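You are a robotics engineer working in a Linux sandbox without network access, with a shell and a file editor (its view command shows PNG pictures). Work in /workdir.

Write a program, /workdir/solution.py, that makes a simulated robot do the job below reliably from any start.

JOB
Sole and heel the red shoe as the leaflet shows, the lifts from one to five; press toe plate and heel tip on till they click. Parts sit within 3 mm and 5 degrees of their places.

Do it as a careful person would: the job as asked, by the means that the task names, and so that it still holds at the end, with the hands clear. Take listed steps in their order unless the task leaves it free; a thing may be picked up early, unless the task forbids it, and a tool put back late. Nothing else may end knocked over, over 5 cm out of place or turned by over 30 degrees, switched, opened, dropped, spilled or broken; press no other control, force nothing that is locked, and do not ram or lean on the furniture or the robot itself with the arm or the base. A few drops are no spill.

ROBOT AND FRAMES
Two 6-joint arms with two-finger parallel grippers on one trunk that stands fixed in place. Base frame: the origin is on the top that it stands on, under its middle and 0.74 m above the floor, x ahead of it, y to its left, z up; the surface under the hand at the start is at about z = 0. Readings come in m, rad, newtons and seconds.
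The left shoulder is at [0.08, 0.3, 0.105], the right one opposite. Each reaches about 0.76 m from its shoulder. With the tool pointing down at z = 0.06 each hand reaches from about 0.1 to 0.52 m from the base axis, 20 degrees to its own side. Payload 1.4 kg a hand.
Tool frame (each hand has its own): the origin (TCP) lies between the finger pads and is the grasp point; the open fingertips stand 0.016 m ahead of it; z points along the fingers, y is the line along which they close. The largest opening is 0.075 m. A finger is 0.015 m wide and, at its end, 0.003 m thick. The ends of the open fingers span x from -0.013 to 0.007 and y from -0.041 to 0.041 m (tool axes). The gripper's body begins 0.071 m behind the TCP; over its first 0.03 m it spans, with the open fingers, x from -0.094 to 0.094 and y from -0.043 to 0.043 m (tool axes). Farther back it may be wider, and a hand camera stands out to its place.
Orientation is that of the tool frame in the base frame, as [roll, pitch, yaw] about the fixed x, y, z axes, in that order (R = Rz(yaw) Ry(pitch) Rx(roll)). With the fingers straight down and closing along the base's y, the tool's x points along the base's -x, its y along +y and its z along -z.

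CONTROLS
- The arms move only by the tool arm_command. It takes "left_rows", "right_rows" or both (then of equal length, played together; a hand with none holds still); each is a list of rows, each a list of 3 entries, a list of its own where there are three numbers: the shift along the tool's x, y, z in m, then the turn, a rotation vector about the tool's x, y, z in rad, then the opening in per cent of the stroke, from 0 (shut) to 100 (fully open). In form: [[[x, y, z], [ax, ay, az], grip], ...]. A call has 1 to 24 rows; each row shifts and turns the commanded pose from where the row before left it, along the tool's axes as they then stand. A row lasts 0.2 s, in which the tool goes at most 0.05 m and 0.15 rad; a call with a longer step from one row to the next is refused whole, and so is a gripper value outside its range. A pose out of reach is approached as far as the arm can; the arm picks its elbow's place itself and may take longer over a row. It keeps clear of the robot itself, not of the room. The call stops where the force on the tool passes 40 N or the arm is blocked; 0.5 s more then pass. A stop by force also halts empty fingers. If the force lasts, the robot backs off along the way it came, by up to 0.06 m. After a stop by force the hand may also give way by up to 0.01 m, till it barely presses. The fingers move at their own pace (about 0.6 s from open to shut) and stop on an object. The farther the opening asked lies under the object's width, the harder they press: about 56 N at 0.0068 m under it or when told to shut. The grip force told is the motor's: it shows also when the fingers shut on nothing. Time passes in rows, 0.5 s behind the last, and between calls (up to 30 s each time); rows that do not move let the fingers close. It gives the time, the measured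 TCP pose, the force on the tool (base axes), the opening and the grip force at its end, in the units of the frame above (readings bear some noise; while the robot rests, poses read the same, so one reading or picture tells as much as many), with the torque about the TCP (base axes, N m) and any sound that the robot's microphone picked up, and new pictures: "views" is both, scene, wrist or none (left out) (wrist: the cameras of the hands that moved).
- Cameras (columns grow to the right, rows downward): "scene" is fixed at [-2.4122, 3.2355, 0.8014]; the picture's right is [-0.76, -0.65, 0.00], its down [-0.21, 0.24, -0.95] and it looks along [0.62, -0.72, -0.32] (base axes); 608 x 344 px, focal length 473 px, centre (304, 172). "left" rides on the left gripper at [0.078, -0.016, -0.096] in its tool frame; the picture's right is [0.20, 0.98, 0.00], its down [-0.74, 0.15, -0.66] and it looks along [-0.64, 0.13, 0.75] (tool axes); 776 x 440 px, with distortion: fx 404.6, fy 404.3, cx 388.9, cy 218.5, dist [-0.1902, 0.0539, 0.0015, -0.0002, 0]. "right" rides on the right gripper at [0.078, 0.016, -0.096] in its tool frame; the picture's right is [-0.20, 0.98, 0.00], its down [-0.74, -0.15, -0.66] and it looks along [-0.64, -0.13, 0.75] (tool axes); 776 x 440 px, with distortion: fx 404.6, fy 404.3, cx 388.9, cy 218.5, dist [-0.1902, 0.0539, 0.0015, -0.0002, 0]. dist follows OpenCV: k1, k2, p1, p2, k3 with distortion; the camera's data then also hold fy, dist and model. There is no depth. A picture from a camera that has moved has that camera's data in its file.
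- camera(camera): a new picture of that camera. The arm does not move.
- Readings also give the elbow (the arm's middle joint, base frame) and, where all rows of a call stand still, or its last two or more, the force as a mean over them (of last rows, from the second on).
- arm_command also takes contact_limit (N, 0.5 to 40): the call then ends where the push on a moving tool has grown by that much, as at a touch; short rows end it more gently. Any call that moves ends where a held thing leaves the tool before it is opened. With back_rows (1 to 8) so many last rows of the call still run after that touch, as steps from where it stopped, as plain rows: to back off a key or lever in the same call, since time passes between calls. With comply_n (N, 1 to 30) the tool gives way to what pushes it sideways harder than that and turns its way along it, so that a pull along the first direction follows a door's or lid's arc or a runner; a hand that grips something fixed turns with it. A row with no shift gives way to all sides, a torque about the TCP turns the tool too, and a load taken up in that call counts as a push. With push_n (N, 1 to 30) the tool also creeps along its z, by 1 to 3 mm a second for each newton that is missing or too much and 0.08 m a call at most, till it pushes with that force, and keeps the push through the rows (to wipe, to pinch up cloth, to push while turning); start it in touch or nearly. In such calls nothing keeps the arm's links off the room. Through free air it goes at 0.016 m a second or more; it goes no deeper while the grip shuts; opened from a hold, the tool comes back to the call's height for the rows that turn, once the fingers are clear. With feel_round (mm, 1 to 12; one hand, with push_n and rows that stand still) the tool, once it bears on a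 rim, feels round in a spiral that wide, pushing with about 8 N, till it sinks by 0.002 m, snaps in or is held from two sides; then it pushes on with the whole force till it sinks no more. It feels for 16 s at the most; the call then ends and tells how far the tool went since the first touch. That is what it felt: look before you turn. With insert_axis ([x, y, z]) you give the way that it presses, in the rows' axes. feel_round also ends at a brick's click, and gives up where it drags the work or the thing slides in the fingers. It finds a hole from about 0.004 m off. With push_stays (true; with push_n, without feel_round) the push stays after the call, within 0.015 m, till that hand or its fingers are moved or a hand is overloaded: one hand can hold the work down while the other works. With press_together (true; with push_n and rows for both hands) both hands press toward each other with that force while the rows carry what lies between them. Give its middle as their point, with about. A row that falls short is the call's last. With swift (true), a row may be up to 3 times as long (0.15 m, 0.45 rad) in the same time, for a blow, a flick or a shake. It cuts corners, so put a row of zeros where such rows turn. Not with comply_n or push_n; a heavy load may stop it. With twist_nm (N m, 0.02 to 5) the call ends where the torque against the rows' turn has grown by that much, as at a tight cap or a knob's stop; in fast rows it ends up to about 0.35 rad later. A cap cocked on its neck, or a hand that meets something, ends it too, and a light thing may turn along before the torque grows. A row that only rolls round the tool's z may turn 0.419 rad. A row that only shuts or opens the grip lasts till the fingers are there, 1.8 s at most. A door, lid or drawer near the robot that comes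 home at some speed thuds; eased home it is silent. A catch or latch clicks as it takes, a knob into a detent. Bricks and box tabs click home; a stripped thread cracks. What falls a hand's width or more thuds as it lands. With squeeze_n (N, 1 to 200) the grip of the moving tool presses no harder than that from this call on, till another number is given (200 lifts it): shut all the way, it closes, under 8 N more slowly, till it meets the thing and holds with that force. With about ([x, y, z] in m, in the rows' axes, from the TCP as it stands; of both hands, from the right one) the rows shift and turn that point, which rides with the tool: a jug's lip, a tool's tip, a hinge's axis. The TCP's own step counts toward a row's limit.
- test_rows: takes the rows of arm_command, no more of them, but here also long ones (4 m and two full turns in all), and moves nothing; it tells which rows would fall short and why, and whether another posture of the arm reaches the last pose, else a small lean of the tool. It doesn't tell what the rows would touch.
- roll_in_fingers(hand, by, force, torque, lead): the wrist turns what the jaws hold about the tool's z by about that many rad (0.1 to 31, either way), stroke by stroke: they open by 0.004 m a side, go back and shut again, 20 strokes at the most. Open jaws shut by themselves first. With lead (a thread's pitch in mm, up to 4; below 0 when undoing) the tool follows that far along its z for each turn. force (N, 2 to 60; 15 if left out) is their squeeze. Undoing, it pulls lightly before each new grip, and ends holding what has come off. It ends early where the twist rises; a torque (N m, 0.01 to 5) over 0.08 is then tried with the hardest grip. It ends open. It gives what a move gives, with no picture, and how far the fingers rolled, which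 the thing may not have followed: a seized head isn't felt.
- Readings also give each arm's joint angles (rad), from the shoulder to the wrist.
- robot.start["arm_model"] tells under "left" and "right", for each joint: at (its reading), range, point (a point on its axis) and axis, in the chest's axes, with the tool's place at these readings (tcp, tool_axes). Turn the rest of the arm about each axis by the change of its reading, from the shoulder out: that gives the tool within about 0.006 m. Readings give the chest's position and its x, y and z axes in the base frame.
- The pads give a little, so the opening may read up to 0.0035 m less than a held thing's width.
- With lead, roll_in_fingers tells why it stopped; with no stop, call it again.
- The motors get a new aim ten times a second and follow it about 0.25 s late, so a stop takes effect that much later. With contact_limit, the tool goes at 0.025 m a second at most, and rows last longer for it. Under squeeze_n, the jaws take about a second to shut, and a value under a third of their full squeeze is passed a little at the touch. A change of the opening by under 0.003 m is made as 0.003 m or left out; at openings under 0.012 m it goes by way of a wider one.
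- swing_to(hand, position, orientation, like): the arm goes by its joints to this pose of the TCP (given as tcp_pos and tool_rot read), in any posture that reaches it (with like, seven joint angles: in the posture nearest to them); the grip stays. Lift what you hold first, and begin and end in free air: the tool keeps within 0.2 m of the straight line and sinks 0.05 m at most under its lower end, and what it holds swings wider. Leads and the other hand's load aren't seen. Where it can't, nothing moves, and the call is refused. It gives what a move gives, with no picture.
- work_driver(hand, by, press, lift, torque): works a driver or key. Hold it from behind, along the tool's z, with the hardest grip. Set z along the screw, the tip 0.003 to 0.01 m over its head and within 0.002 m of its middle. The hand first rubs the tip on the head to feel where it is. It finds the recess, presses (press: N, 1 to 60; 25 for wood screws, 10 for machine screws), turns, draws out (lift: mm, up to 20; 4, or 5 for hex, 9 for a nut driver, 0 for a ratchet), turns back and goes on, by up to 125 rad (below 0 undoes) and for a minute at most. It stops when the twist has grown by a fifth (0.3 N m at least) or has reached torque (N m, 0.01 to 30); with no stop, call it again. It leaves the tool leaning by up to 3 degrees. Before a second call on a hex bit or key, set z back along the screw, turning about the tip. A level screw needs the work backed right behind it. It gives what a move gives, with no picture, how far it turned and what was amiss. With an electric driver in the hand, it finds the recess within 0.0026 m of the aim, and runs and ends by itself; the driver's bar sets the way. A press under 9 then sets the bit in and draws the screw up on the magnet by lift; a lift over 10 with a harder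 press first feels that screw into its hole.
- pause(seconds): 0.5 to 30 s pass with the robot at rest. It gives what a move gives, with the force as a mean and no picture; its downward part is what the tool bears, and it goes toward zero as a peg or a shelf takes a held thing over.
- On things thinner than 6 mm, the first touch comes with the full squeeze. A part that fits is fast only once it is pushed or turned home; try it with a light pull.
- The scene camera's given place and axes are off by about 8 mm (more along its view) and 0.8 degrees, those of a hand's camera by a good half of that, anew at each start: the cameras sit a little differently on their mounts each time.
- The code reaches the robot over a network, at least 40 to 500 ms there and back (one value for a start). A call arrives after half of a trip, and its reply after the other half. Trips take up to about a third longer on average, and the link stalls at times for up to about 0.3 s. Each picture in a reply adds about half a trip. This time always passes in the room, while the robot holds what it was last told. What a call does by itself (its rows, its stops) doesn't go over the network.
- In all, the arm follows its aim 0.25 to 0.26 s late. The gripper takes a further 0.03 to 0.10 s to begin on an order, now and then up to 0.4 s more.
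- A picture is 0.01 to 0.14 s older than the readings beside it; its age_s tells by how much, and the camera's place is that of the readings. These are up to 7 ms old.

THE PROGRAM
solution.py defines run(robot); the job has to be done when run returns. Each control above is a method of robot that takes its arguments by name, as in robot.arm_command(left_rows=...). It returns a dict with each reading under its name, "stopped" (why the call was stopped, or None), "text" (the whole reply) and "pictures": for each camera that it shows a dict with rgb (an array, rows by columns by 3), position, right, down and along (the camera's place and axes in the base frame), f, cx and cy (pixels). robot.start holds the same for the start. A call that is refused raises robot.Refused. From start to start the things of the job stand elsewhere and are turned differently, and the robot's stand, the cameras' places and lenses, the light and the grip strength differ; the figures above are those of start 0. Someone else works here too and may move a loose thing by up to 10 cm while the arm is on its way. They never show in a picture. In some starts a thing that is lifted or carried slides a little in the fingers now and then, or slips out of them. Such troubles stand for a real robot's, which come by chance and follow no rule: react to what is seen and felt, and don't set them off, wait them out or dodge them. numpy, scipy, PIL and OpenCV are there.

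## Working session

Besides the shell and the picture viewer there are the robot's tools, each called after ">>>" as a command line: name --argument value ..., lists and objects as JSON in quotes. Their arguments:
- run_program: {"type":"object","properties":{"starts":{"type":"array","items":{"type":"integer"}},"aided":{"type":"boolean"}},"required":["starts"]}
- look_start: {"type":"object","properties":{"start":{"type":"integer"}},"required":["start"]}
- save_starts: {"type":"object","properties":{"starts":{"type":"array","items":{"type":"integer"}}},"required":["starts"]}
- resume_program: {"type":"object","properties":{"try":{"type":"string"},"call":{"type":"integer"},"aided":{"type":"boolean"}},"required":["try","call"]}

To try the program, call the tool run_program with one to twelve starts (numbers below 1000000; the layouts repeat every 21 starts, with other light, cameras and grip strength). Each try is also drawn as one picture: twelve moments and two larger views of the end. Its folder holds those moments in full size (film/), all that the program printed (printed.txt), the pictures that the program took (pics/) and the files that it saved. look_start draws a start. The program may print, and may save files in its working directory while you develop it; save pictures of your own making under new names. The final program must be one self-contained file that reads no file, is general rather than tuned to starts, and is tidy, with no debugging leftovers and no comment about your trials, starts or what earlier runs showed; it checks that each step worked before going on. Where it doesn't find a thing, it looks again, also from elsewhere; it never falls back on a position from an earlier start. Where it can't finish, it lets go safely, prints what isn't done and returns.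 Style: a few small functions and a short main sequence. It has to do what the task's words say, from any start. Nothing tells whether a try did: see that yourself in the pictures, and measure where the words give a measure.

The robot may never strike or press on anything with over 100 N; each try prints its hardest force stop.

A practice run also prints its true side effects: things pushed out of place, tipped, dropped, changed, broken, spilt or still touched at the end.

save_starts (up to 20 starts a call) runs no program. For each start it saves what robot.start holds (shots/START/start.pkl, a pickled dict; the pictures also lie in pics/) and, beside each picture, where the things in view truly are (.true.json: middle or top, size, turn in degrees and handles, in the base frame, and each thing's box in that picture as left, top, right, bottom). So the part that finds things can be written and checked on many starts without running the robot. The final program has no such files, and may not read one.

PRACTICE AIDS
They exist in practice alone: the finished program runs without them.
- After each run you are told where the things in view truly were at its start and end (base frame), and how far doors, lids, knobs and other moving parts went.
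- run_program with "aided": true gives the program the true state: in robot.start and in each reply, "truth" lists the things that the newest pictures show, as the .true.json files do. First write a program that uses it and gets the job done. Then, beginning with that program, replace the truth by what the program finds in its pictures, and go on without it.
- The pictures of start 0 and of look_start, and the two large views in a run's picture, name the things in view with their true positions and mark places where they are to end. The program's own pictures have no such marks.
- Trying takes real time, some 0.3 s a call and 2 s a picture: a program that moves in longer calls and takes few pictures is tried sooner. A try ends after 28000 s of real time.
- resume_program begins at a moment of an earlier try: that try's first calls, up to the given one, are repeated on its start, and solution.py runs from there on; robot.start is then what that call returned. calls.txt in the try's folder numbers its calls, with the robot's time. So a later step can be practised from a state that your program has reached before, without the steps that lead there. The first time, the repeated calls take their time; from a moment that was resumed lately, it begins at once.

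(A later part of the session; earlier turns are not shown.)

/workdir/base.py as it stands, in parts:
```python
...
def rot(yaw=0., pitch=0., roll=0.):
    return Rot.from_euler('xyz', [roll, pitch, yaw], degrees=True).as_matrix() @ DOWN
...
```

View /workdir/runs/003_start0/film.png

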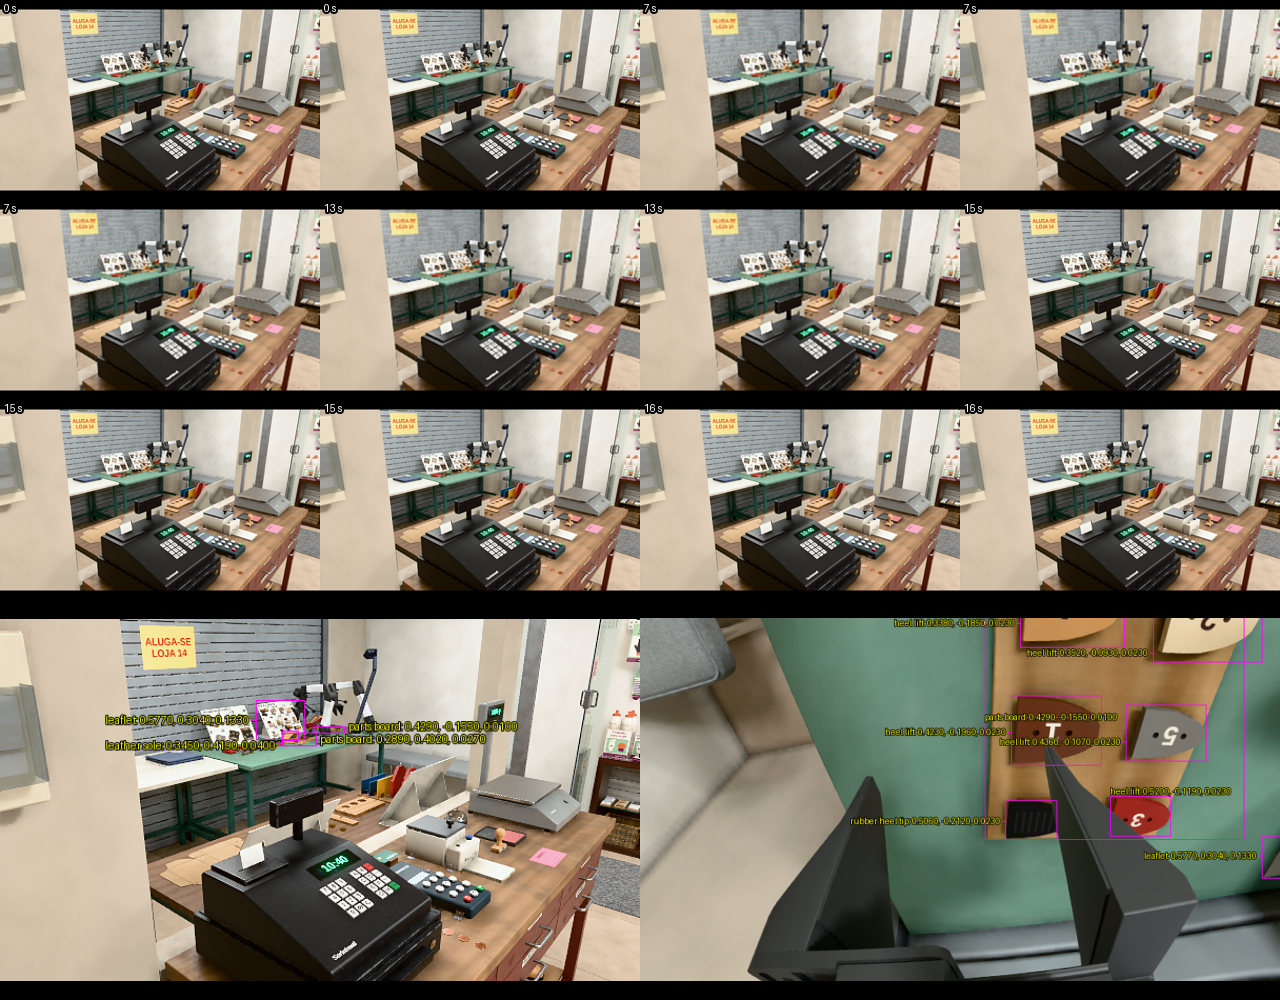

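```bash
cd /workdir; cat > mont.py <<'EOF'
import sys,cv2,numpy as np,glob
def mont(files,out,cols=2,sc=1.0,flip=True):
    ims=[]
    for f in files:
        im=cv2.imread(f) if isinstance(f,str) else f
        if flip: im=im[::-1,::-1].copy()
        if sc!=1: im=cv2.resize(im,None,fx=sc,fy=sc,interpolation=cv2.INTER_AREA if sc<1 else cv2.INTER_CUBIC)
        if isinstance(f,str): cv2.putText(im,f.split('/')[-1][:-4],(4,14),0,0.5,(0,255,255),1)
        ims.append(im)
    H=max(i.shape[0] for i in ims);W=max(i.shape[1] for i in ims)
    ims=[np.pad(i,((0,H-i.shape[0]),(0,W-i.shape[1]),(0,0))) for i in ims]
    while len(ims)%cols: ims.append(np.zeros_like(ims[0]))
    cv2.imwrite(out,np.vstack([np.hstack(ims[i:i+cols]) for i in range(0,len(ims),cols)]))
if __name__=='__main__':
    mont(sys.argv[3:],'tmp/m.png',int(sys.argv[1]),float(sys.argv[2]))
EOF
python3 mont.py 2 1 runs/003_start0/pics/00[1-8]_left.png runs/003_start0/pics/01*_left.png
python3 -c "
import pickle
L=pickle.load(open('runs/003_start0/log.pkl','rb'))
for t,r in L[2:5]: print(t,[l for l in r['text'].split('\n') if 'tcp' in l or 'rot' in l or 'reach' in l or 'angles' in l or 'short' in l]); print(r.keys())
"
```

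```text
b ['left_tcp_pos: [0.33, 0.2998, 0.186]', 'left_tool_rot: [-3.138, 0.11, -3.14]', 'left_joint angles: [-0.002, 0.087, 0.0, 1.478, 1.468, 1.569, 0.002]', 'right_tcp_pos: [0.3313, -0.2635, 0.174]', 'right_tool_rot: [3.136, 0.005, -3.138]', 'right_joint angles: [0.113, 0.185, 0.0, 1.426, 1.524, 1.566, 0.11]', 'right hand out of reach, approached as far as the arm can: row 1 (row 1: joint 4 at its end (1 is at the shoulder); short by 0.015 m and 0.087 rad)']
dict_keys(['stopped', 'text', 'time', 'left_tcp_pos', 'left_tool_rot', 'left_ft_force', 'left_wrist_torque', 'left_grip_width', 'left_finger_force', 'left_joint angles', 'left_elbow', 'right_tcp_pos', 'right_tool_rot', 'right_ft_force', 'right_wrist_torque', 'right_grip_width', 'right_finger_force', 'right_joint angles', 'right_elbow', 'right hand out of reach, approached as far as the arm can', "left joints allow a turn about the tool's z of", "right joints allow a turn about the tool's z of", 'chest position', 'chest axes', 'truth', 'pictures'])
c ['left_tcp_pos: [0.3425, 0.2795, 0.178]', 'left_tool_rot: [-3.14, 0.132, 3.14]', 'left_joint angles: [0.066, 0.108, 0.0, 1.485, 1.415, 1.578, 0.065]', 'right_tcp_pos: [0.3377, -0.2569, 0.1742]', 'right_tool_rot: [3.135, 0.014, -3.136]', 'right_joint angles: [0.131, 0.208, 0.0, 1.396, 1.524, 1.566, 0.126]', 'right hand out of reach, approached as far as the arm can: row 1 (row 1: joint 4 at its end (1 is at the shoulder); short by 0.01 m and 0.0 rad)']
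dict_keys(['stopped', 'text', 'time', 'left_tcp_pos', 'left_tool_rot', 'left_ft_force', 'left_wrist_torque', 'left_grip_width', 'left_finger_force', 'left_joint angles', 'left_elbow', 'right_tcp_pos', 'right_tool_rot', 'right_ft_force', 'right_wrist_torque', 'right_grip_width', 'right_finger_force', 'right_joint angles', 'right_elbow', 'right hand out of reach, approached as far as the arm can', "left joints allow a turn about the tool's z of", "right joints allow a turn about the tool's z of", 'chest position', 'chest axes', 'truth', 'pictures'])
d ['left_tcp_pos: [0.3414, 0.4187, 0.1788]', 'left_tool_rot: [3.136, 0.136, -3.135]', 'left_joint angles: [-0.372, 0.188, 0.0, 1.388, 1.436, 1.527, -0.361]', 'right_tcp_pos: [0.4016, -0.2572, 0.1451]', 'right_tool_rot: [3.134, 0.007, 3.138]', 'right_joint angles: [0.108, 0.461, 0.0, 1.173, 1.499, 1.566, 0.112]']
dict_keys(['stopped', 'text', 'time', 'left_tcp_pos', 'left_tool_rot', 'left_ft_force', 'left_wrist_torque', 'left_grip_width', 'left_finger_force', 'left_joint angles', 'left_elbow', 'right_tcp_pos', 'right_tool_rot', 'right_ft_force', 'right_wrist_torque', 'right_grip_width', 'right_finger_force', 'right_joint angles', 'right_elbow', "left joints allow a turn about the tool's z of", "right joints allow a turn about the tool's z of", 'chest position', 'chest axes', 'truth', 'pictures'])
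```

View /workdir/tmp/m.png

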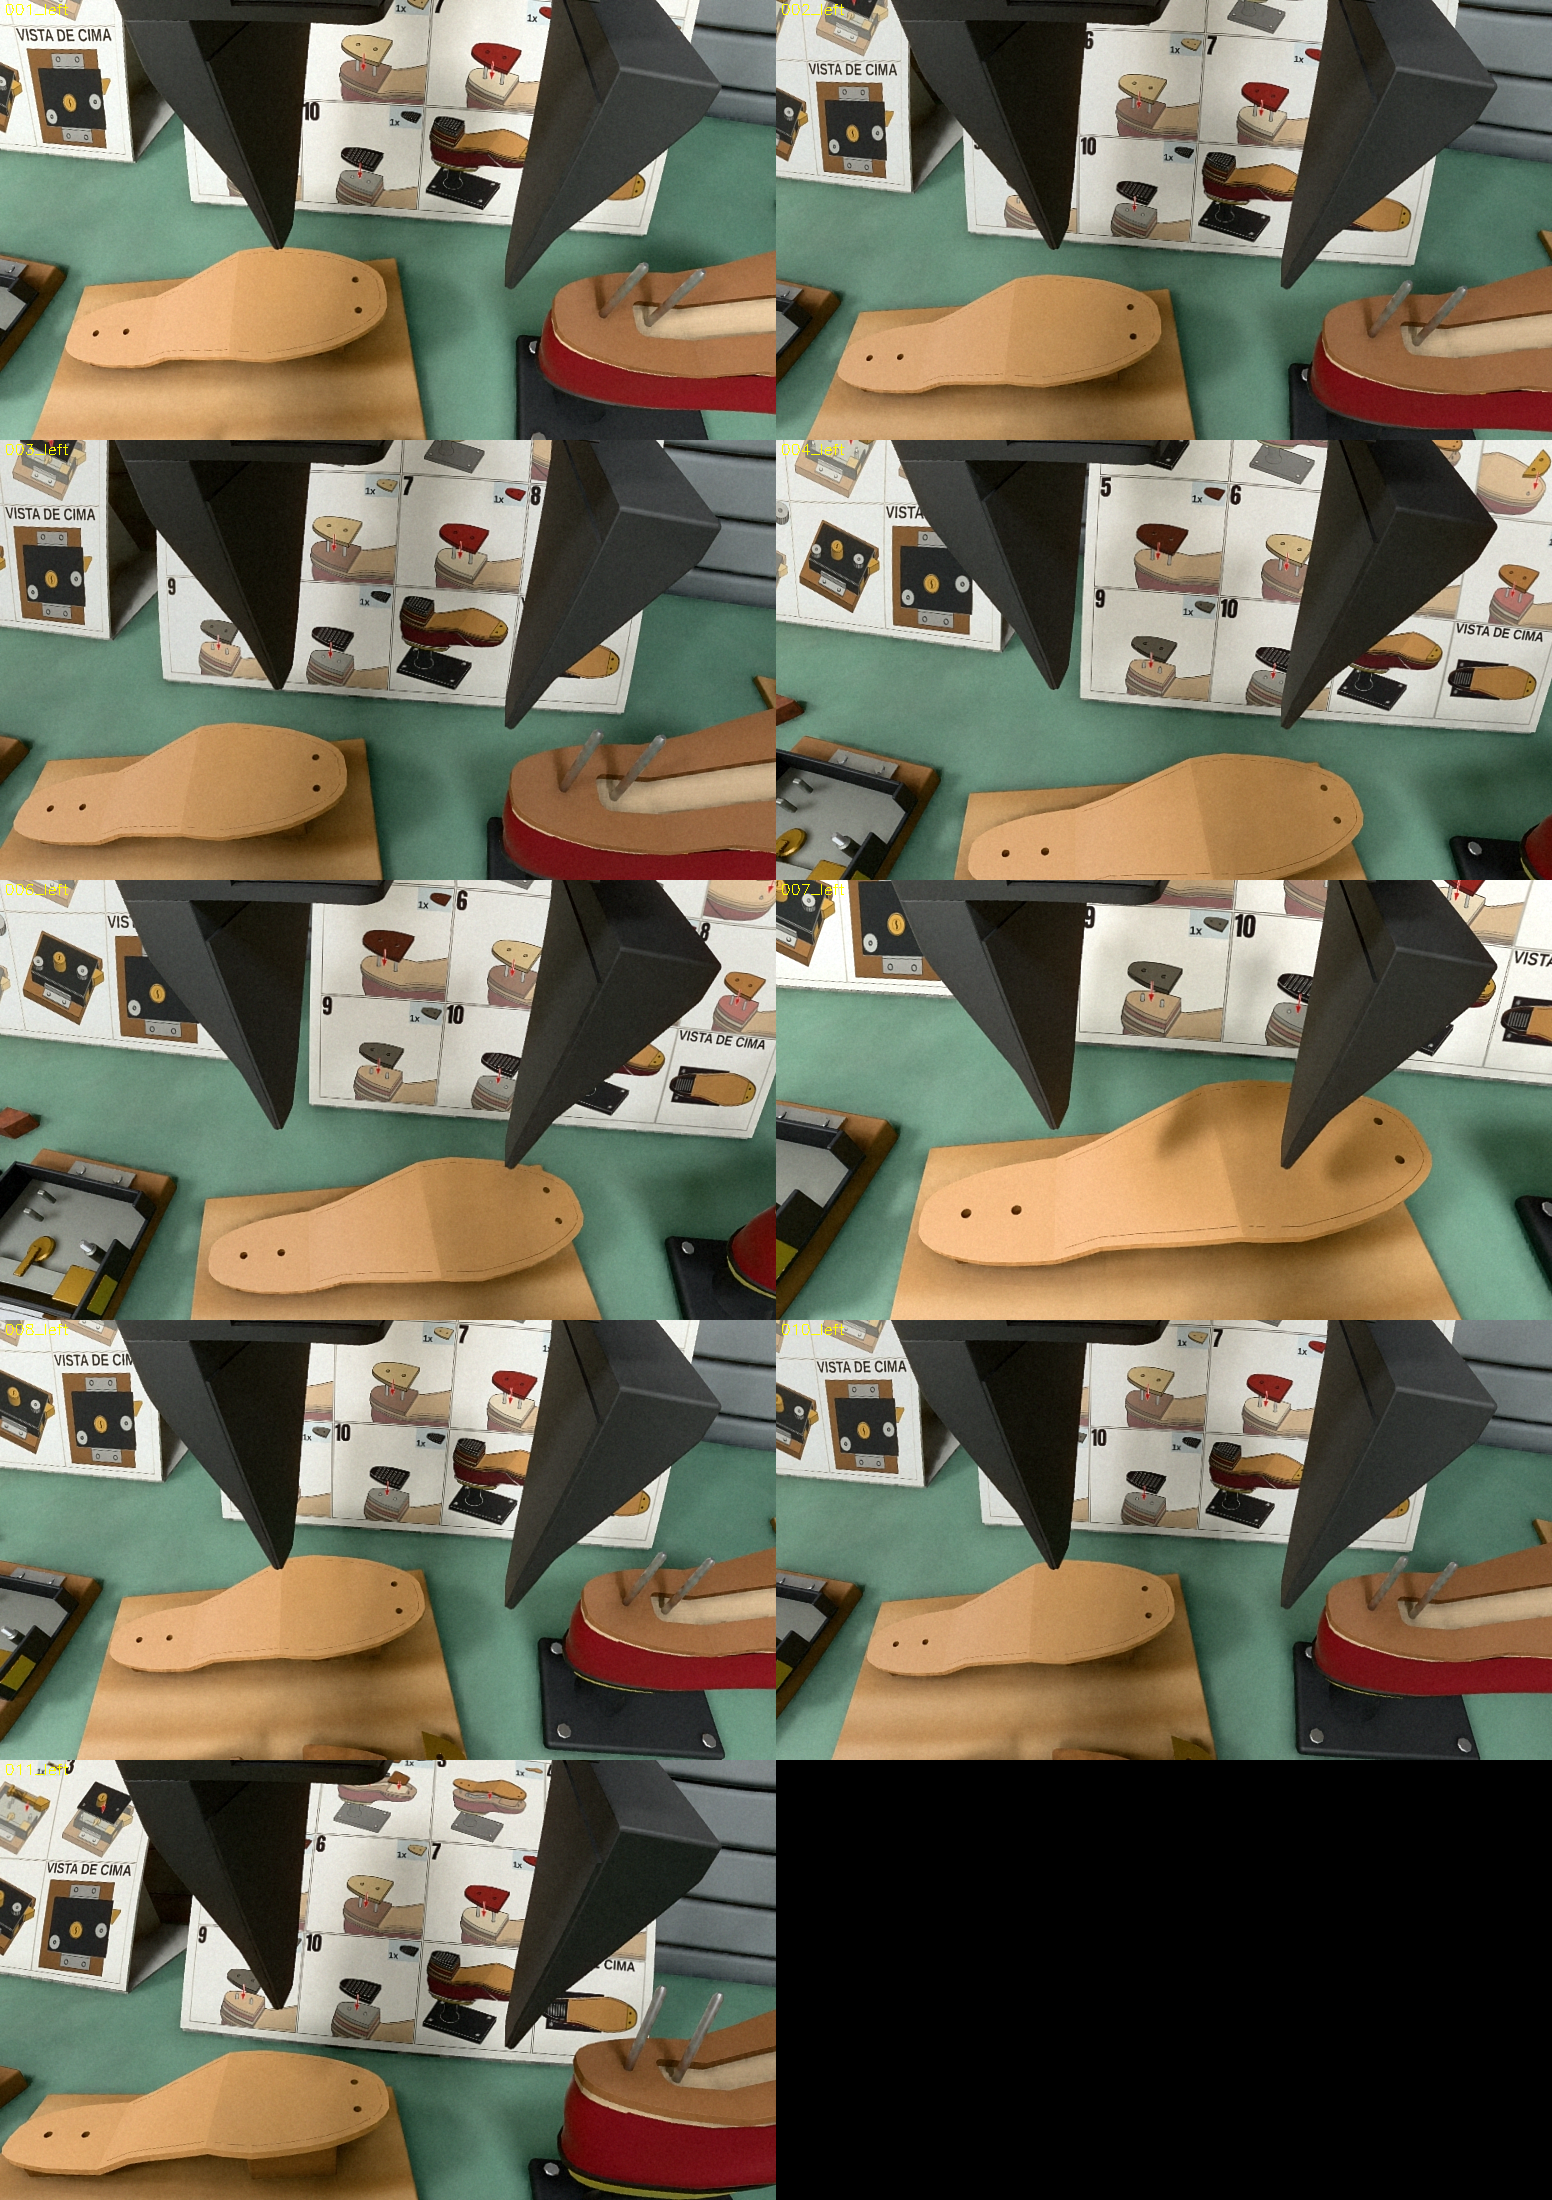

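```bash
cd /workdir; cat > kin.py <<'EOF'
import numpy as np
from scipy.spatial.transform import Rotation as Rot
class Kin:
    def __init__(s, model, chest):
        keep=[0,1,3,4,5,6]
        s.at=np.array(model['at'])[keep]; s.range=np.array(model['range'])[keep]
        s.point=np.array(model['point'])[keep]+chest
        s.axis=np.array(model['axis'])[keep]; s.axis/=np.linalg.norm(s.axis,axis=1)[:,None]
        s.tcp=np.array(model['tcp'])+chest
        s.R=Rot.from_matrix(np.array(model['tool_axes']).T).as_matrix()
    def fk(s,q,jac=False):
        R=np.eye(3);t=np.zeros(3);A=[];P=[]
        for a,p,d in zip(s.axis,s.point,q-s.at):
            A.append(R@a);P.append(R@p+t)
            Q=Rot.from_rotvec(a*d).as_matrix()
            t=t+R@(p-Q@p);R=R@Q
        p=R@s.tcp+t
        if jac:
            A=np.array(A);return p,R@s.R,np.hstack([np.cross(A,p-np.array(P)),A]).T
        return p,R@s.R
    def ik(s,p,R,q=None):
        q=s.at.copy() if q is None else q.copy()
        for _ in range(60):
            a,B,J=s.fk(q,True)
            e=np.r_[p-a,Rot.from_matrix(R@B.T).as_rotvec()]
            if np.abs(e).max()<1e-5: return q
            d=np.linalg.solve(J.T@J+1e-6*np.eye(6),J.T@e)
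            q+=d*min(1,0.3/np.abs(d).max())
        return None
    def margin(s,p,R):
        q=s.ik(np.array(p,float),R)
        return -1 if q is None else min((q-s.range[:,0]).min(),(s.range[:,1]-q).min())
EOF
python3 -c "
from kin import *
from base import *
L=pickle.load(open('runs/003_start0/log.pkl','rb'))
st=L[0][1]
for h in ['left','right']:
    K=Kin(st['arm_model'][h],np.array([0,0,.105]))
    for t,r in L:
        q=np.array(r[h+'_joint angles'])[[0,1,3,4,5,6]]
        p,R=K.fk(q); print(t,(p-r[h+'_tcp_pos'])*1000, np.degrees(Rot.from_matrix(R@Rot.from_euler('xyz',r[h+'_tool_rot']).as_matrix().T).as_rotvec()))
K=Kin(st['arm_model']['left'],np.array([0,0,.105]))
for pitch in [20,10,0,-5,-10,-20,-30]:
    print('pitch',pitch)
    o=[]
    for rad in np.arange(.1,.62,.04):
        zs=[z for z in np.arange(0,.4,.005) if K.margin([.06+rad,.3,z],rot(0,pitch))>0.01]
        o.append(f'{rad:.2f}:'+(f'{min(zs):.3f}-{max(zs):.3f}' if zs else '--'))
    print(' '.join(o))
"
```

```text
start [ 0.0204 -0.3097 -0.1299] [-0.0115  0.0161  0.0168]
a [ 0.2252 -0.2936  0.3423] [-0.011  -0.0421  0.0168]
b [-0.1509  0.3689 -0.1729] [0.0927 0.072  0.1423]
c [-0.0445  0.1835  0.0477] [ 0.0054 -0.111   0.0618]
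d [-0.3294 -0.1761  0.2152] [-0.0229 -0.0458  0.0597]
e [-0.223   0.0877  0.0937] [0.0473 0.0281 0.0037]
f [0.2488 0.3173 0.239 ] [ 0.1481  0.0266 -0.0492]
g [-0.4382  0.2307  0.2346] [0.0303 0.0035 0.0832]
h [ 0.2608 -0.1928  0.1189] [-0.0779 -0.0442 -0.0343]
i [ 0.0221 -0.0373  0.356 ] [ 0.0259 -0.1035  0.0069]
start [0.4347 0.2768 0.0374] [ 0.0183 -0.0247  0.0879]
a [-0.0761  0.0638 -0.0086] [-0.0146  0.0056 -0.0381]
b [-0.037  -0.0072  0.0934] [-0.0035 -0.0526 -0.0374]
c [ 0.0739 -0.0757  0.1513] [-0.0055  0.0702 -0.038 ]
d [-0.1212  0.0217  0.1441] [-0.105  -0.0509 -0.0277]
e [ 0.2617 -0.3074  0.1384] [-0.0353 -0.0537 -0.0267]
f [ 0.4617 -0.3074  0.2384] [-0.0353 -0.0537 -0.0267]
g [ 0.4617 -0.2074  0.2384] [-0.0353 -0.0537 -0.0267]
h [ 0.4617 -0.3074  0.2384] [-0.0353 -0.0537 -0.0267]
i [ 0.4617 -0.2074  0.1384] [-0.0353 -0.0537 -0.0267]
pitch 20
0.10:0.000-0.115 0.14:0.000-0.115 0.18:0.000-0.115 0.22:0.000-0.105 0.26:0.000-0.090 0.30:0.000-0.065 0.34:0.000-0.030 0.38:-- 0.42:-- 0.46:-- 0.50:-- 0.54:-- 0.58:--
pitch 10
0.10:0.000-0.130 0.14:0.000-0.140 0.18:0.000-0.145 0.22:0.000-0.140 0.26:0.000-0.130 0.30:0.000-0.115 0.34:0.000-0.095 0.38:0.000-0.060 0.42:0.000-0.005 0.46:-- 0.50:-- 0.54:-- 0.58:--
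pitch 0
0.10:0.000-0.145 0.14:0.000-0.160 0.18:0.000-0.170 0.22:0.000-0.175 0.26:0.000-0.175 0.30:0.000-0.165 0.34:0.000-0.150 0.38:0.000-0.125 0.42:0.000-0.085 0.46:0.000-0.030 0.50:-- 0.54:-- 0.58:--
pitch -5
0.10:0.000-0.155 0.14:0.000-0.175 0.18:0.000-0.185 0.22:0.000-0.195 0.26:0.000-0.195 0.30:0.000-0.185 0.34:0.000-0.175 0.38:0.000-0.155 0.42:0.000-0.120 0.46:0.000-0.075 0.50:-- 0.54:-- 0.58:--
pitch -10
0.10:0.000-0.165 0.14:0.000-0.190 0.18:0.000-0.205 0.22:0.000-0.210 0.26:0.000-0.215 0.30:0.000-0.210 0.34:0.000-0.200 0.38:0.000-0.180 0.42:0.000-0.155 0.46:0.000-0.115 0.50:0.000-0.045 0.54:-- 0.58:--
pitch -20
0.10:0.000-0.190 0.14:0.000-0.220 0.18:0.000-0.240 0.22:0.000-0.250 0.26:0.000-0.255 0.30:0.000-0.255 0.34:0.000-0.250 0.38:0.000-0.235 0.42:0.000-0.215 0.46:0.000-0.180 0.50:0.000-0.135 0.54:0.000-0.055 0.58:--
pitch -30
0.10:0.000-0.220 0.14:0.000-0.255 0.18:0.000-0.280 0.22:0.000-0.295 0.26:0.000-0.300 0.30:0.000-0.300 0.34:0.000-0.300 0.38:0.000-0.285 0.42:0.000-0.270 0.46:0.000-0.240 0.50:0.000-0.200 0.54:0.000-0.145 0.58:0.000-0.070
```

```bash
cd /workdir; cat > geo.py <<'EOF'
import numpy as np, cv2, json
def load(f):
    c=json.load(open(f[:-4]+'.json')); c['rgb']=cv2.imread(f)[:,:,::-1].copy(); return c
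def camK(c): return np.array([[c['f'],0,c['cx']],[0,c.get('fy',c['f']),c['cy']],[0,0,1.]]),np.array(c.get('dist',[0]*5),float)
def camR(c): return np.array([c['right'],c['down'],c['along']],float).T
def rays(c,uv):
    K,D=camK(c)
    n=cv2.undistortPointsIter(np.array(uv,float).reshape(-1,1,2),K,D,None,None,(3,50,1e-9)).reshape(-1,2)
    d=np.c_[n,np.ones(len(n))]@camR(c).T
    return d/np.linalg.norm(d,axis=1)[:,None]
def proj(c,P):
    K,D=camK(c)
    X=(np.array(P,float).reshape(-1,3)-c['position'])@camR(c)
    return cv2.projectPoints(X,np.zeros(3),np.zeros(3),K,D)[0].reshape(-1,2)
def tri(cs,uvs):
    A=np.zeros((3,3));b=np.zeros(3)
    for c,uv in zip(cs,uvs):
        d=rays(c,uv)[0];M=np.eye(3)-np.outer(d,d);A+=M;b+=M@np.array(c['position'])
    p=np.linalg.solve(A,b)
    return p,[np.round(proj(c,p)[0]-uv,1) for c,uv in zip(cs,uvs)]
def flip(u,v): return (775-u,439-v)
EOF
python3 -c "
from geo import *
cs=[load(f'runs/003_start0/pics/{i:03d}_left.png') for i in (1,3,8,11)]
for uv in [[(643,266),(597,293),(660,236),(661,230)],[(702,267),(661,298),(711,241),(718,237)],[(605,313),(565,347),(630,280),(633,307)],[(95,333),(50,368),(139,319),(47,374)],[(355,279),(316,317),(394,264),(354,321)]]:
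    print(tri(cs,[flip(*a) for a in uv]))
"
```

```text
(array([0.34427832, 0.21038046, 0.16248841]), [array([-0.8,  0.4]), array([6.6, 1.4]), array([-6.9, -0.5]), array([ 2.4, -1.7])])
(array([0.34694182, 0.18598808, 0.16236177]), [array([-1.5, -2.6]), array([5.3, 2.6]), array([-5.5,  0.7]), array([ 2.8, -1.3])])
(array([0.34529791, 0.20853571, 0.12794236]), [array([-2.8,  0.8]), array([3.9, 1.7]), array([-4. , -2.6]), array([3.9, 0. ])])
(array([0.31788701, 0.51140745, 0.01970735]), [array([-2.6,  1.4]), array([2.3, 3.3]), array([-2.1, -3.2]), array([ 3.4, -0.9])])
(array([0.38187083, 0.32883957, 0.06276405]), [array([-1.6,  1. ]), array([3.8, 2.5]), array([-3.4, -1.4]), array([ 1.8, -2. ])])
```

```bash
cd /workdir; cat kin.py > base.py; cat >> base.py <<'EOF'
import cv2, pickle, time
np.set_printoptions(precision=4, suppress=True, linewidth=200)
DOWN = np.diag([-1., 1., -1.])
SH = {'left': np.array([.06, .3]), 'right': np.array([.06, -.3])}
def rot(yaw=0., pitch=0., roll=0.):
    return Rot.from_euler('xyz', [roll, pitch, yaw], degrees=True).as_matrix() @ DOWN
def lean(h, p, yaw, out=0.):
    """tool heading yaw (absolute), fingers leaning radially outward by `out` degrees"""
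    d = np.array(p[:2]) - SH[h]; d /= np.linalg.norm(d)
    return np.array(p, float), Rot.from_rotvec(np.radians(out) * np.array([d[1], -d[0], 0])).as_matrix() @ rot(yaw)
LOG = []
class Rig:
    def __init__(s, robot):
        s.robot = robot; s.r = robot.start; s.grip = {'left': 100, 'right': 100}
        s.cmd = {h: s.pose(h) for h in s.grip}
        s.kin = {h: Kin(robot.start['arm_model'][h], np.array(robot.start['chest position'])) for h in s.grip}
        s.keep('start', s.r)
    def keep(s, tag, r):
        s.r = r
        LOG.append((tag, {k: v for k, v in r.items()}))
    def pose(s, h):
        return np.array(s.r[h + '_tcp_pos']), Rot.from_euler('xyz', s.r[h + '_tool_rot']).as_matrix()
    def path(s, h, p, R, n, straight):
        p0, R0 = s.cmd[h]
        if straight:
            w = Rot.from_matrix(R0.T @ R).as_rotvec()
            return [(p0 + (p - p0) * t, R0 @ Rot.from_rotvec(w * t).as_matrix()) for t in np.linspace(0, 1, n + 1)]
        K = s.kin[h]; q0 = K.ik(p0, R0); q1 = K.ik(p, R)
        return [(p0, R0)] + [K.fk(q0 + (q1 - q0) * t) for t in np.linspace(0, 1, n + 1)[1:-1]] + [(p, R)]
    def rows(s, h, way):
        return [[(A.T @ (b - a)).tolist(), Rot.from_matrix(A.T @ B).as_rotvec().tolist(), s.grip[h]] for (a, A), (b, B) in zip(way, way[1:])]
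    def move(s, tag='', views='none', step=0.03, still=0, kw={}, straight=False, **goals):
        n = 1
        for h, (p, R) in list(goals.items()):
            m = s.kin[h].margin(p, R)
            if m < 0.01:
                print(tag, h, 'UNREACHABLE', m); del goals[h]; continue
            p0, R0 = s.cmd[h]
            n = max(n, int(np.ceil(np.linalg.norm(np.array(p) - p0) / step)), int(np.ceil(Rot.from_matrix(R0.T @ R).magnitude() / 0.11)))
        if not goals: return
        n = min(n, 24 - still)
        args = {h + '_rows': s.rows(h, s.path(h, np.array(p, float), R, n, straight)) + [[[0, 0, 0], [0, 0, 0], s.grip[h]]] * still for h, (p, R) in goals.items()}
        r = s.robot.arm_command(views=views, **args, **kw)
        s.keep(tag, r)
        for h, (p, R) in goals.items():
            s.cmd[h] = (np.array(p, float), R)
            q, Q = s.pose(h)
            print(tag, h, 'err mm', ((q - p) * 1000).round(1), 'deg', np.degrees(Rot.from_matrix(Q @ R.T).as_rotvec()).round(1), 'F', r[h + '_ft_force'], r['stopped'], r['time'], [k for k in r if 'reach' in k])
        return r
def dump():
    pickle.dump(LOG, open('log.pkl', 'wb'))
EOF
cat > ex1.py <<'EOF'
def run(robot):
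    g = Rig(robot)
    L = lambda *a: lean('left', *a); Rr = lambda *a: lean('right', *a)
    try:
        g.move('z', left=g.cmd['left']); g.move('z', left=g.cmd['left']); g.move('z', left=g.cmd['left'])
        g.move('a', 'wrist', left=L([0.33, 0.33, 0.25], 0, 35), right=Rr([0.30, -0.28, 0.2], 30, 10))
        g.move('z', left=g.cmd['left']); g.move('z', left=g.cmd['left']); g.move('z', left=g.cmd['left'])
        g.move('b', 'wrist', left=L([0.42, 0.38, 0.25], 0, 45), right=Rr([0.30, -0.15, 0.2], 50, 10))
        g.move('c', 'wrist', left=L([0.42, 0.25, 0.25], 0, 45), right=Rr([0.32, -0.05, 0.2], 70, 15))
        g.move('d', 'wrist', left=L([0.25, 0.36, 0.16], 0, 0), right=Rr([0.33, 0.0, 0.2], 90, 20))
        g.move('e', 'wrist', left=L([0.20, 0.36, 0.14], 0, 0), right=Rr([0.33, 0.07, 0.2], 90, 25))
        g.move('f', 'wrist', left=L([0.22, 0.46, 0.10], 10, -10), right=Rr([0.30, -0.15, 0.2], 50, 10))
        g.move('g', 'wrist', left=L([0.26, 0.30, 0.10], 10, -10), right=Rr([0.30, -0.17, 0.15], 0, 0))
        g.move('h', 'wrist', left=L([0.26, 0.30, 0.20], -30, 10), right=Rr([0.33, -0.17, 0.08], 0, -10))
        g.move('i', 'wrist', left=L([0.28, 0.18, 0.20], -10, 10))
        g.move('j', 'wrist', left=L([0.28, 0.08, 0.20], -10, 10))
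        g.move('k', 'wrist', left=L([0.33, 0.15, 0.20], -60, 12))
        g.move('l', 'wrist', left=L([0.34, 0.22, 0.20], -90, 10))
    finally:
        dump()
EOF
cat base.py ex1.py > solution.py
```

```text
(no output)
```

>>> run_program --starts '[0]' --aided true

```text
start 0: the program ran to its end; ended at 36 s after 18 calls; force stops 0; side effects: none; picture: runs/004_start0/film.png
truly, at the start (base frame, m): leather sole middle [0.345, 0.419, 0.04], turned -74.0 degrees; heel lift middle [0.423, -0.196, 0.023], turned -99.0 degrees; heel lift middle [0.352, -0.093, 0.023], turned -99.0 degrees; heel lift middle [0.52, -0.119, 0.023], turned -99.0 degrees; heel lift middle [0.338, -0.185, 0.023], turned -99.0 degrees; heel lift middle [0.436, -0.107, 0.023], turned -99.0 degrees; rubber heel tip middle [0.506, -0.212, 0.023], turned -99.0 degrees; leaflet middle [0.577, 0.304, 0.133], turned -87.0 degrees; parts board middle [0.289, 0.402, 0.027], turned -74.0 degrees; parts board middle [0.429, -0.155, 0.01], turned -99.0 degrees
truly, at the end (base frame, m): leather sole middle [0.345, 0.419, 0.04], turned -74.0 degrees; heel lift middle [0.423, -0.196, 0.023], turned -99.0 degrees; heel lift middle [0.352, -0.093, 0.023], turned -99.0 degrees; heel lift middle [0.52, -0.119, 0.023], turned -99.0 degrees; heel lift middle [0.338, -0.185, 0.023], turned -99.0 degrees; heel lift middle [0.436, -0.107, 0.023], turned -99.0 degrees; rubber heel tip middle [0.506, -0.212, 0.023], turned -99.0 degrees; parts board middle [0.429, -0.155, 0.01], turned -99.0 degrees; parts board middle [0.289, 0.402, 0.027], turned -74.0 degrees; leaflet middle [0.577, 0.304, 0.133], turned -87.0 degrees
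z left err mm [ 0.  -0.2  0. ] deg [0. 0. 0.] F [-0.9, 0.4, -0.2] None 0.9 []
z left err mm [ 0.  -0.2  0. ] deg [0. 0. 0.] F [0.2, 0.6, -1.1] None 2.0 []
z left err mm [ 0.1 -0.2  0. ] deg [0. 0. 0.] F [-0.9, -0.4, -0.2] None 3.1 []
a left err mm [-0.2 -1.7 -0.7] deg [-0.4  0.4 -0. ] F [1.9, -1.1, 2.3] None 5.2 []
a right err mm [-0.3  0.5  0.6] deg [ 0.2  0.  -0.1] F [3.2, 0.4, 2.0] None 5.2 []
z left err mm [-0.3 -1.5 -0.6] deg [-0.4  0.3  0.1] F [1.1, -0.3, 1.4] None 6.6 []
z left err mm [-0.3 -1.5 -0.5] deg [-0.4  0.3  0.1] F [1.0, -1.8, -0.1] None 7.7 []
z left err mm [-0.3 -1.5 -0.5] deg [-0.4  0.3  0.1] F [0.9, 0.0, -0.2] None 8.8 []
b left err mm [-1.9 -1.1 -0.6] deg [-0.1  0.3  0.1] F [-3.8, -1.1, -3.3] None 10.6 []
b right err mm [ 0.2 -0.5  0.8] deg [ 0.2 -0.2  0.1] F [-3.1, -1.7, -3.4] None 10.6 []
c left err mm [-1.  -0.3 -1.2] deg [0.3 0.1 0.2] F [3.2, -0.4, 3.6] None 12.9 []
c right err mm [ 0.  -0.1 -0.8] deg [ 0.1  0.4 -0.3] F [-3.9, -3.8, -3.8] None 12.9 []
d left err mm [ 2.   2.2 -0.6] deg [ 0.1 -0.2  0.4] F [2.2, -0.6, 0.9] None 15.7 []
d right err mm [-1.2 -1.9  0.3] deg [-0.   0.6 -0.2] F [1.4, 0.4, 2.5] None 15.7 []
e left err mm [-0.4  0.3  0.9] deg [0.1 0.1 0.3] F [1.9, -1.1, 1.1] None 17.7 []
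e right err mm [-0.6  0.3  0.9] deg [-0.1  0.   0.3] F [2.4, 4.5, 3.2] None 17.7 []
f left err mm [-2.1 -1.9  1.1] deg [0.4 0.3 0.2] F [-2.8, -2.6, -1.4] None 20.6 []
f right err mm [2.7 0.1 1.4] deg [-0.2 -0.4  0.2] F [3.3, 1.4, 2.5] None 20.6 []
g left err mm [-0.6  0.3 -0.3] deg [-0.4  0.1 -0.2] F [2.1, 0.3, 1.8] None 23.6 []
g right err mm [ 0.  -0.3  0.3] deg [-0.1 -0.2  0.5] F [3.0, 1.0, 1.9] None 23.6 []
h left err mm [ 0.8 -0.5 -2.2] deg [-0.2  0.2  0.6] F [-0.1, 0.9, -2.9] None 26.5 []
h right err mm [-0.7  1.1 -0.3] deg [-0.1  0.2 -0. ] F [-4.3, -0.7, -1.8] None 26.5 []
i left err mm [-1.3  0.7 -1.8] deg [ 0.1  0.2 -0.3] F [-0.8, 1.4, -0.4] None 28.7 []
j left err mm [ 0.5  0.5 -0.5] deg [-0.1 -0.2 -0. ] F [-3.9, 1.8, -4.0] None 30.5 []
k left err mm [-1.3 -1.1 -0.6] deg [-0.   0.4  0.5] F [0.7, -1.3, 0.0] None 33.2 []
l left err mm [ 0.2 -1.6 -0.8] deg [-0.1  0.   0.2] F [3.4, -2.8, 2.7] None 35.2 []
```

```bash
cd /workdir; ls runs/004_start0/pics/*.png | tr '\n' ' '; F=($(ls runs/004_start0/pics/*_left.png)); python3 mont.py 2 1 ${F[@]:1:6}; cp tmp/m.png tmp/m1.png;  python3 mont.py 2 1 ${F[@]:7:6}; cp tmp/m.png tmp/m2.png; F=($(ls runs/004_start0/pics/*_right.png)); python3 mont.py 2 1 ${F[@]:1:8}
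```

```text
runs/004_start0/pics/000_left.png runs/004_start0/pics/000_right.png runs/004_start0/pics/000_scene.png runs/004_start0/pics/004_left.png runs/004_start0/pics/004_right.png runs/004_start0/pics/009_left.png runs/004_start0/pics/009_right.png runs/004_start0/pics/011_left.png runs/004_start0/pics/011_right.png runs/004_start0/pics/012_left.png runs/004_start0/pics/012_right.png runs/004_start0/pics/014_left.png runs/004_start0/pics/014_right.png runs/004_start0/pics/015_left.png runs/004_start0/pics/015_right.png runs/004_start0/pics/016_left.png runs/004_start0/pics/016_right.png runs/004_start0/pics/018_left.png runs/004_start0/pics/018_right.png runs/004_start0/pics/019_left.png runs/004_start0/pics/021_left.png runs/004_start0/pics/022_left.png runs/004_start0/pics/023_left.png 
```

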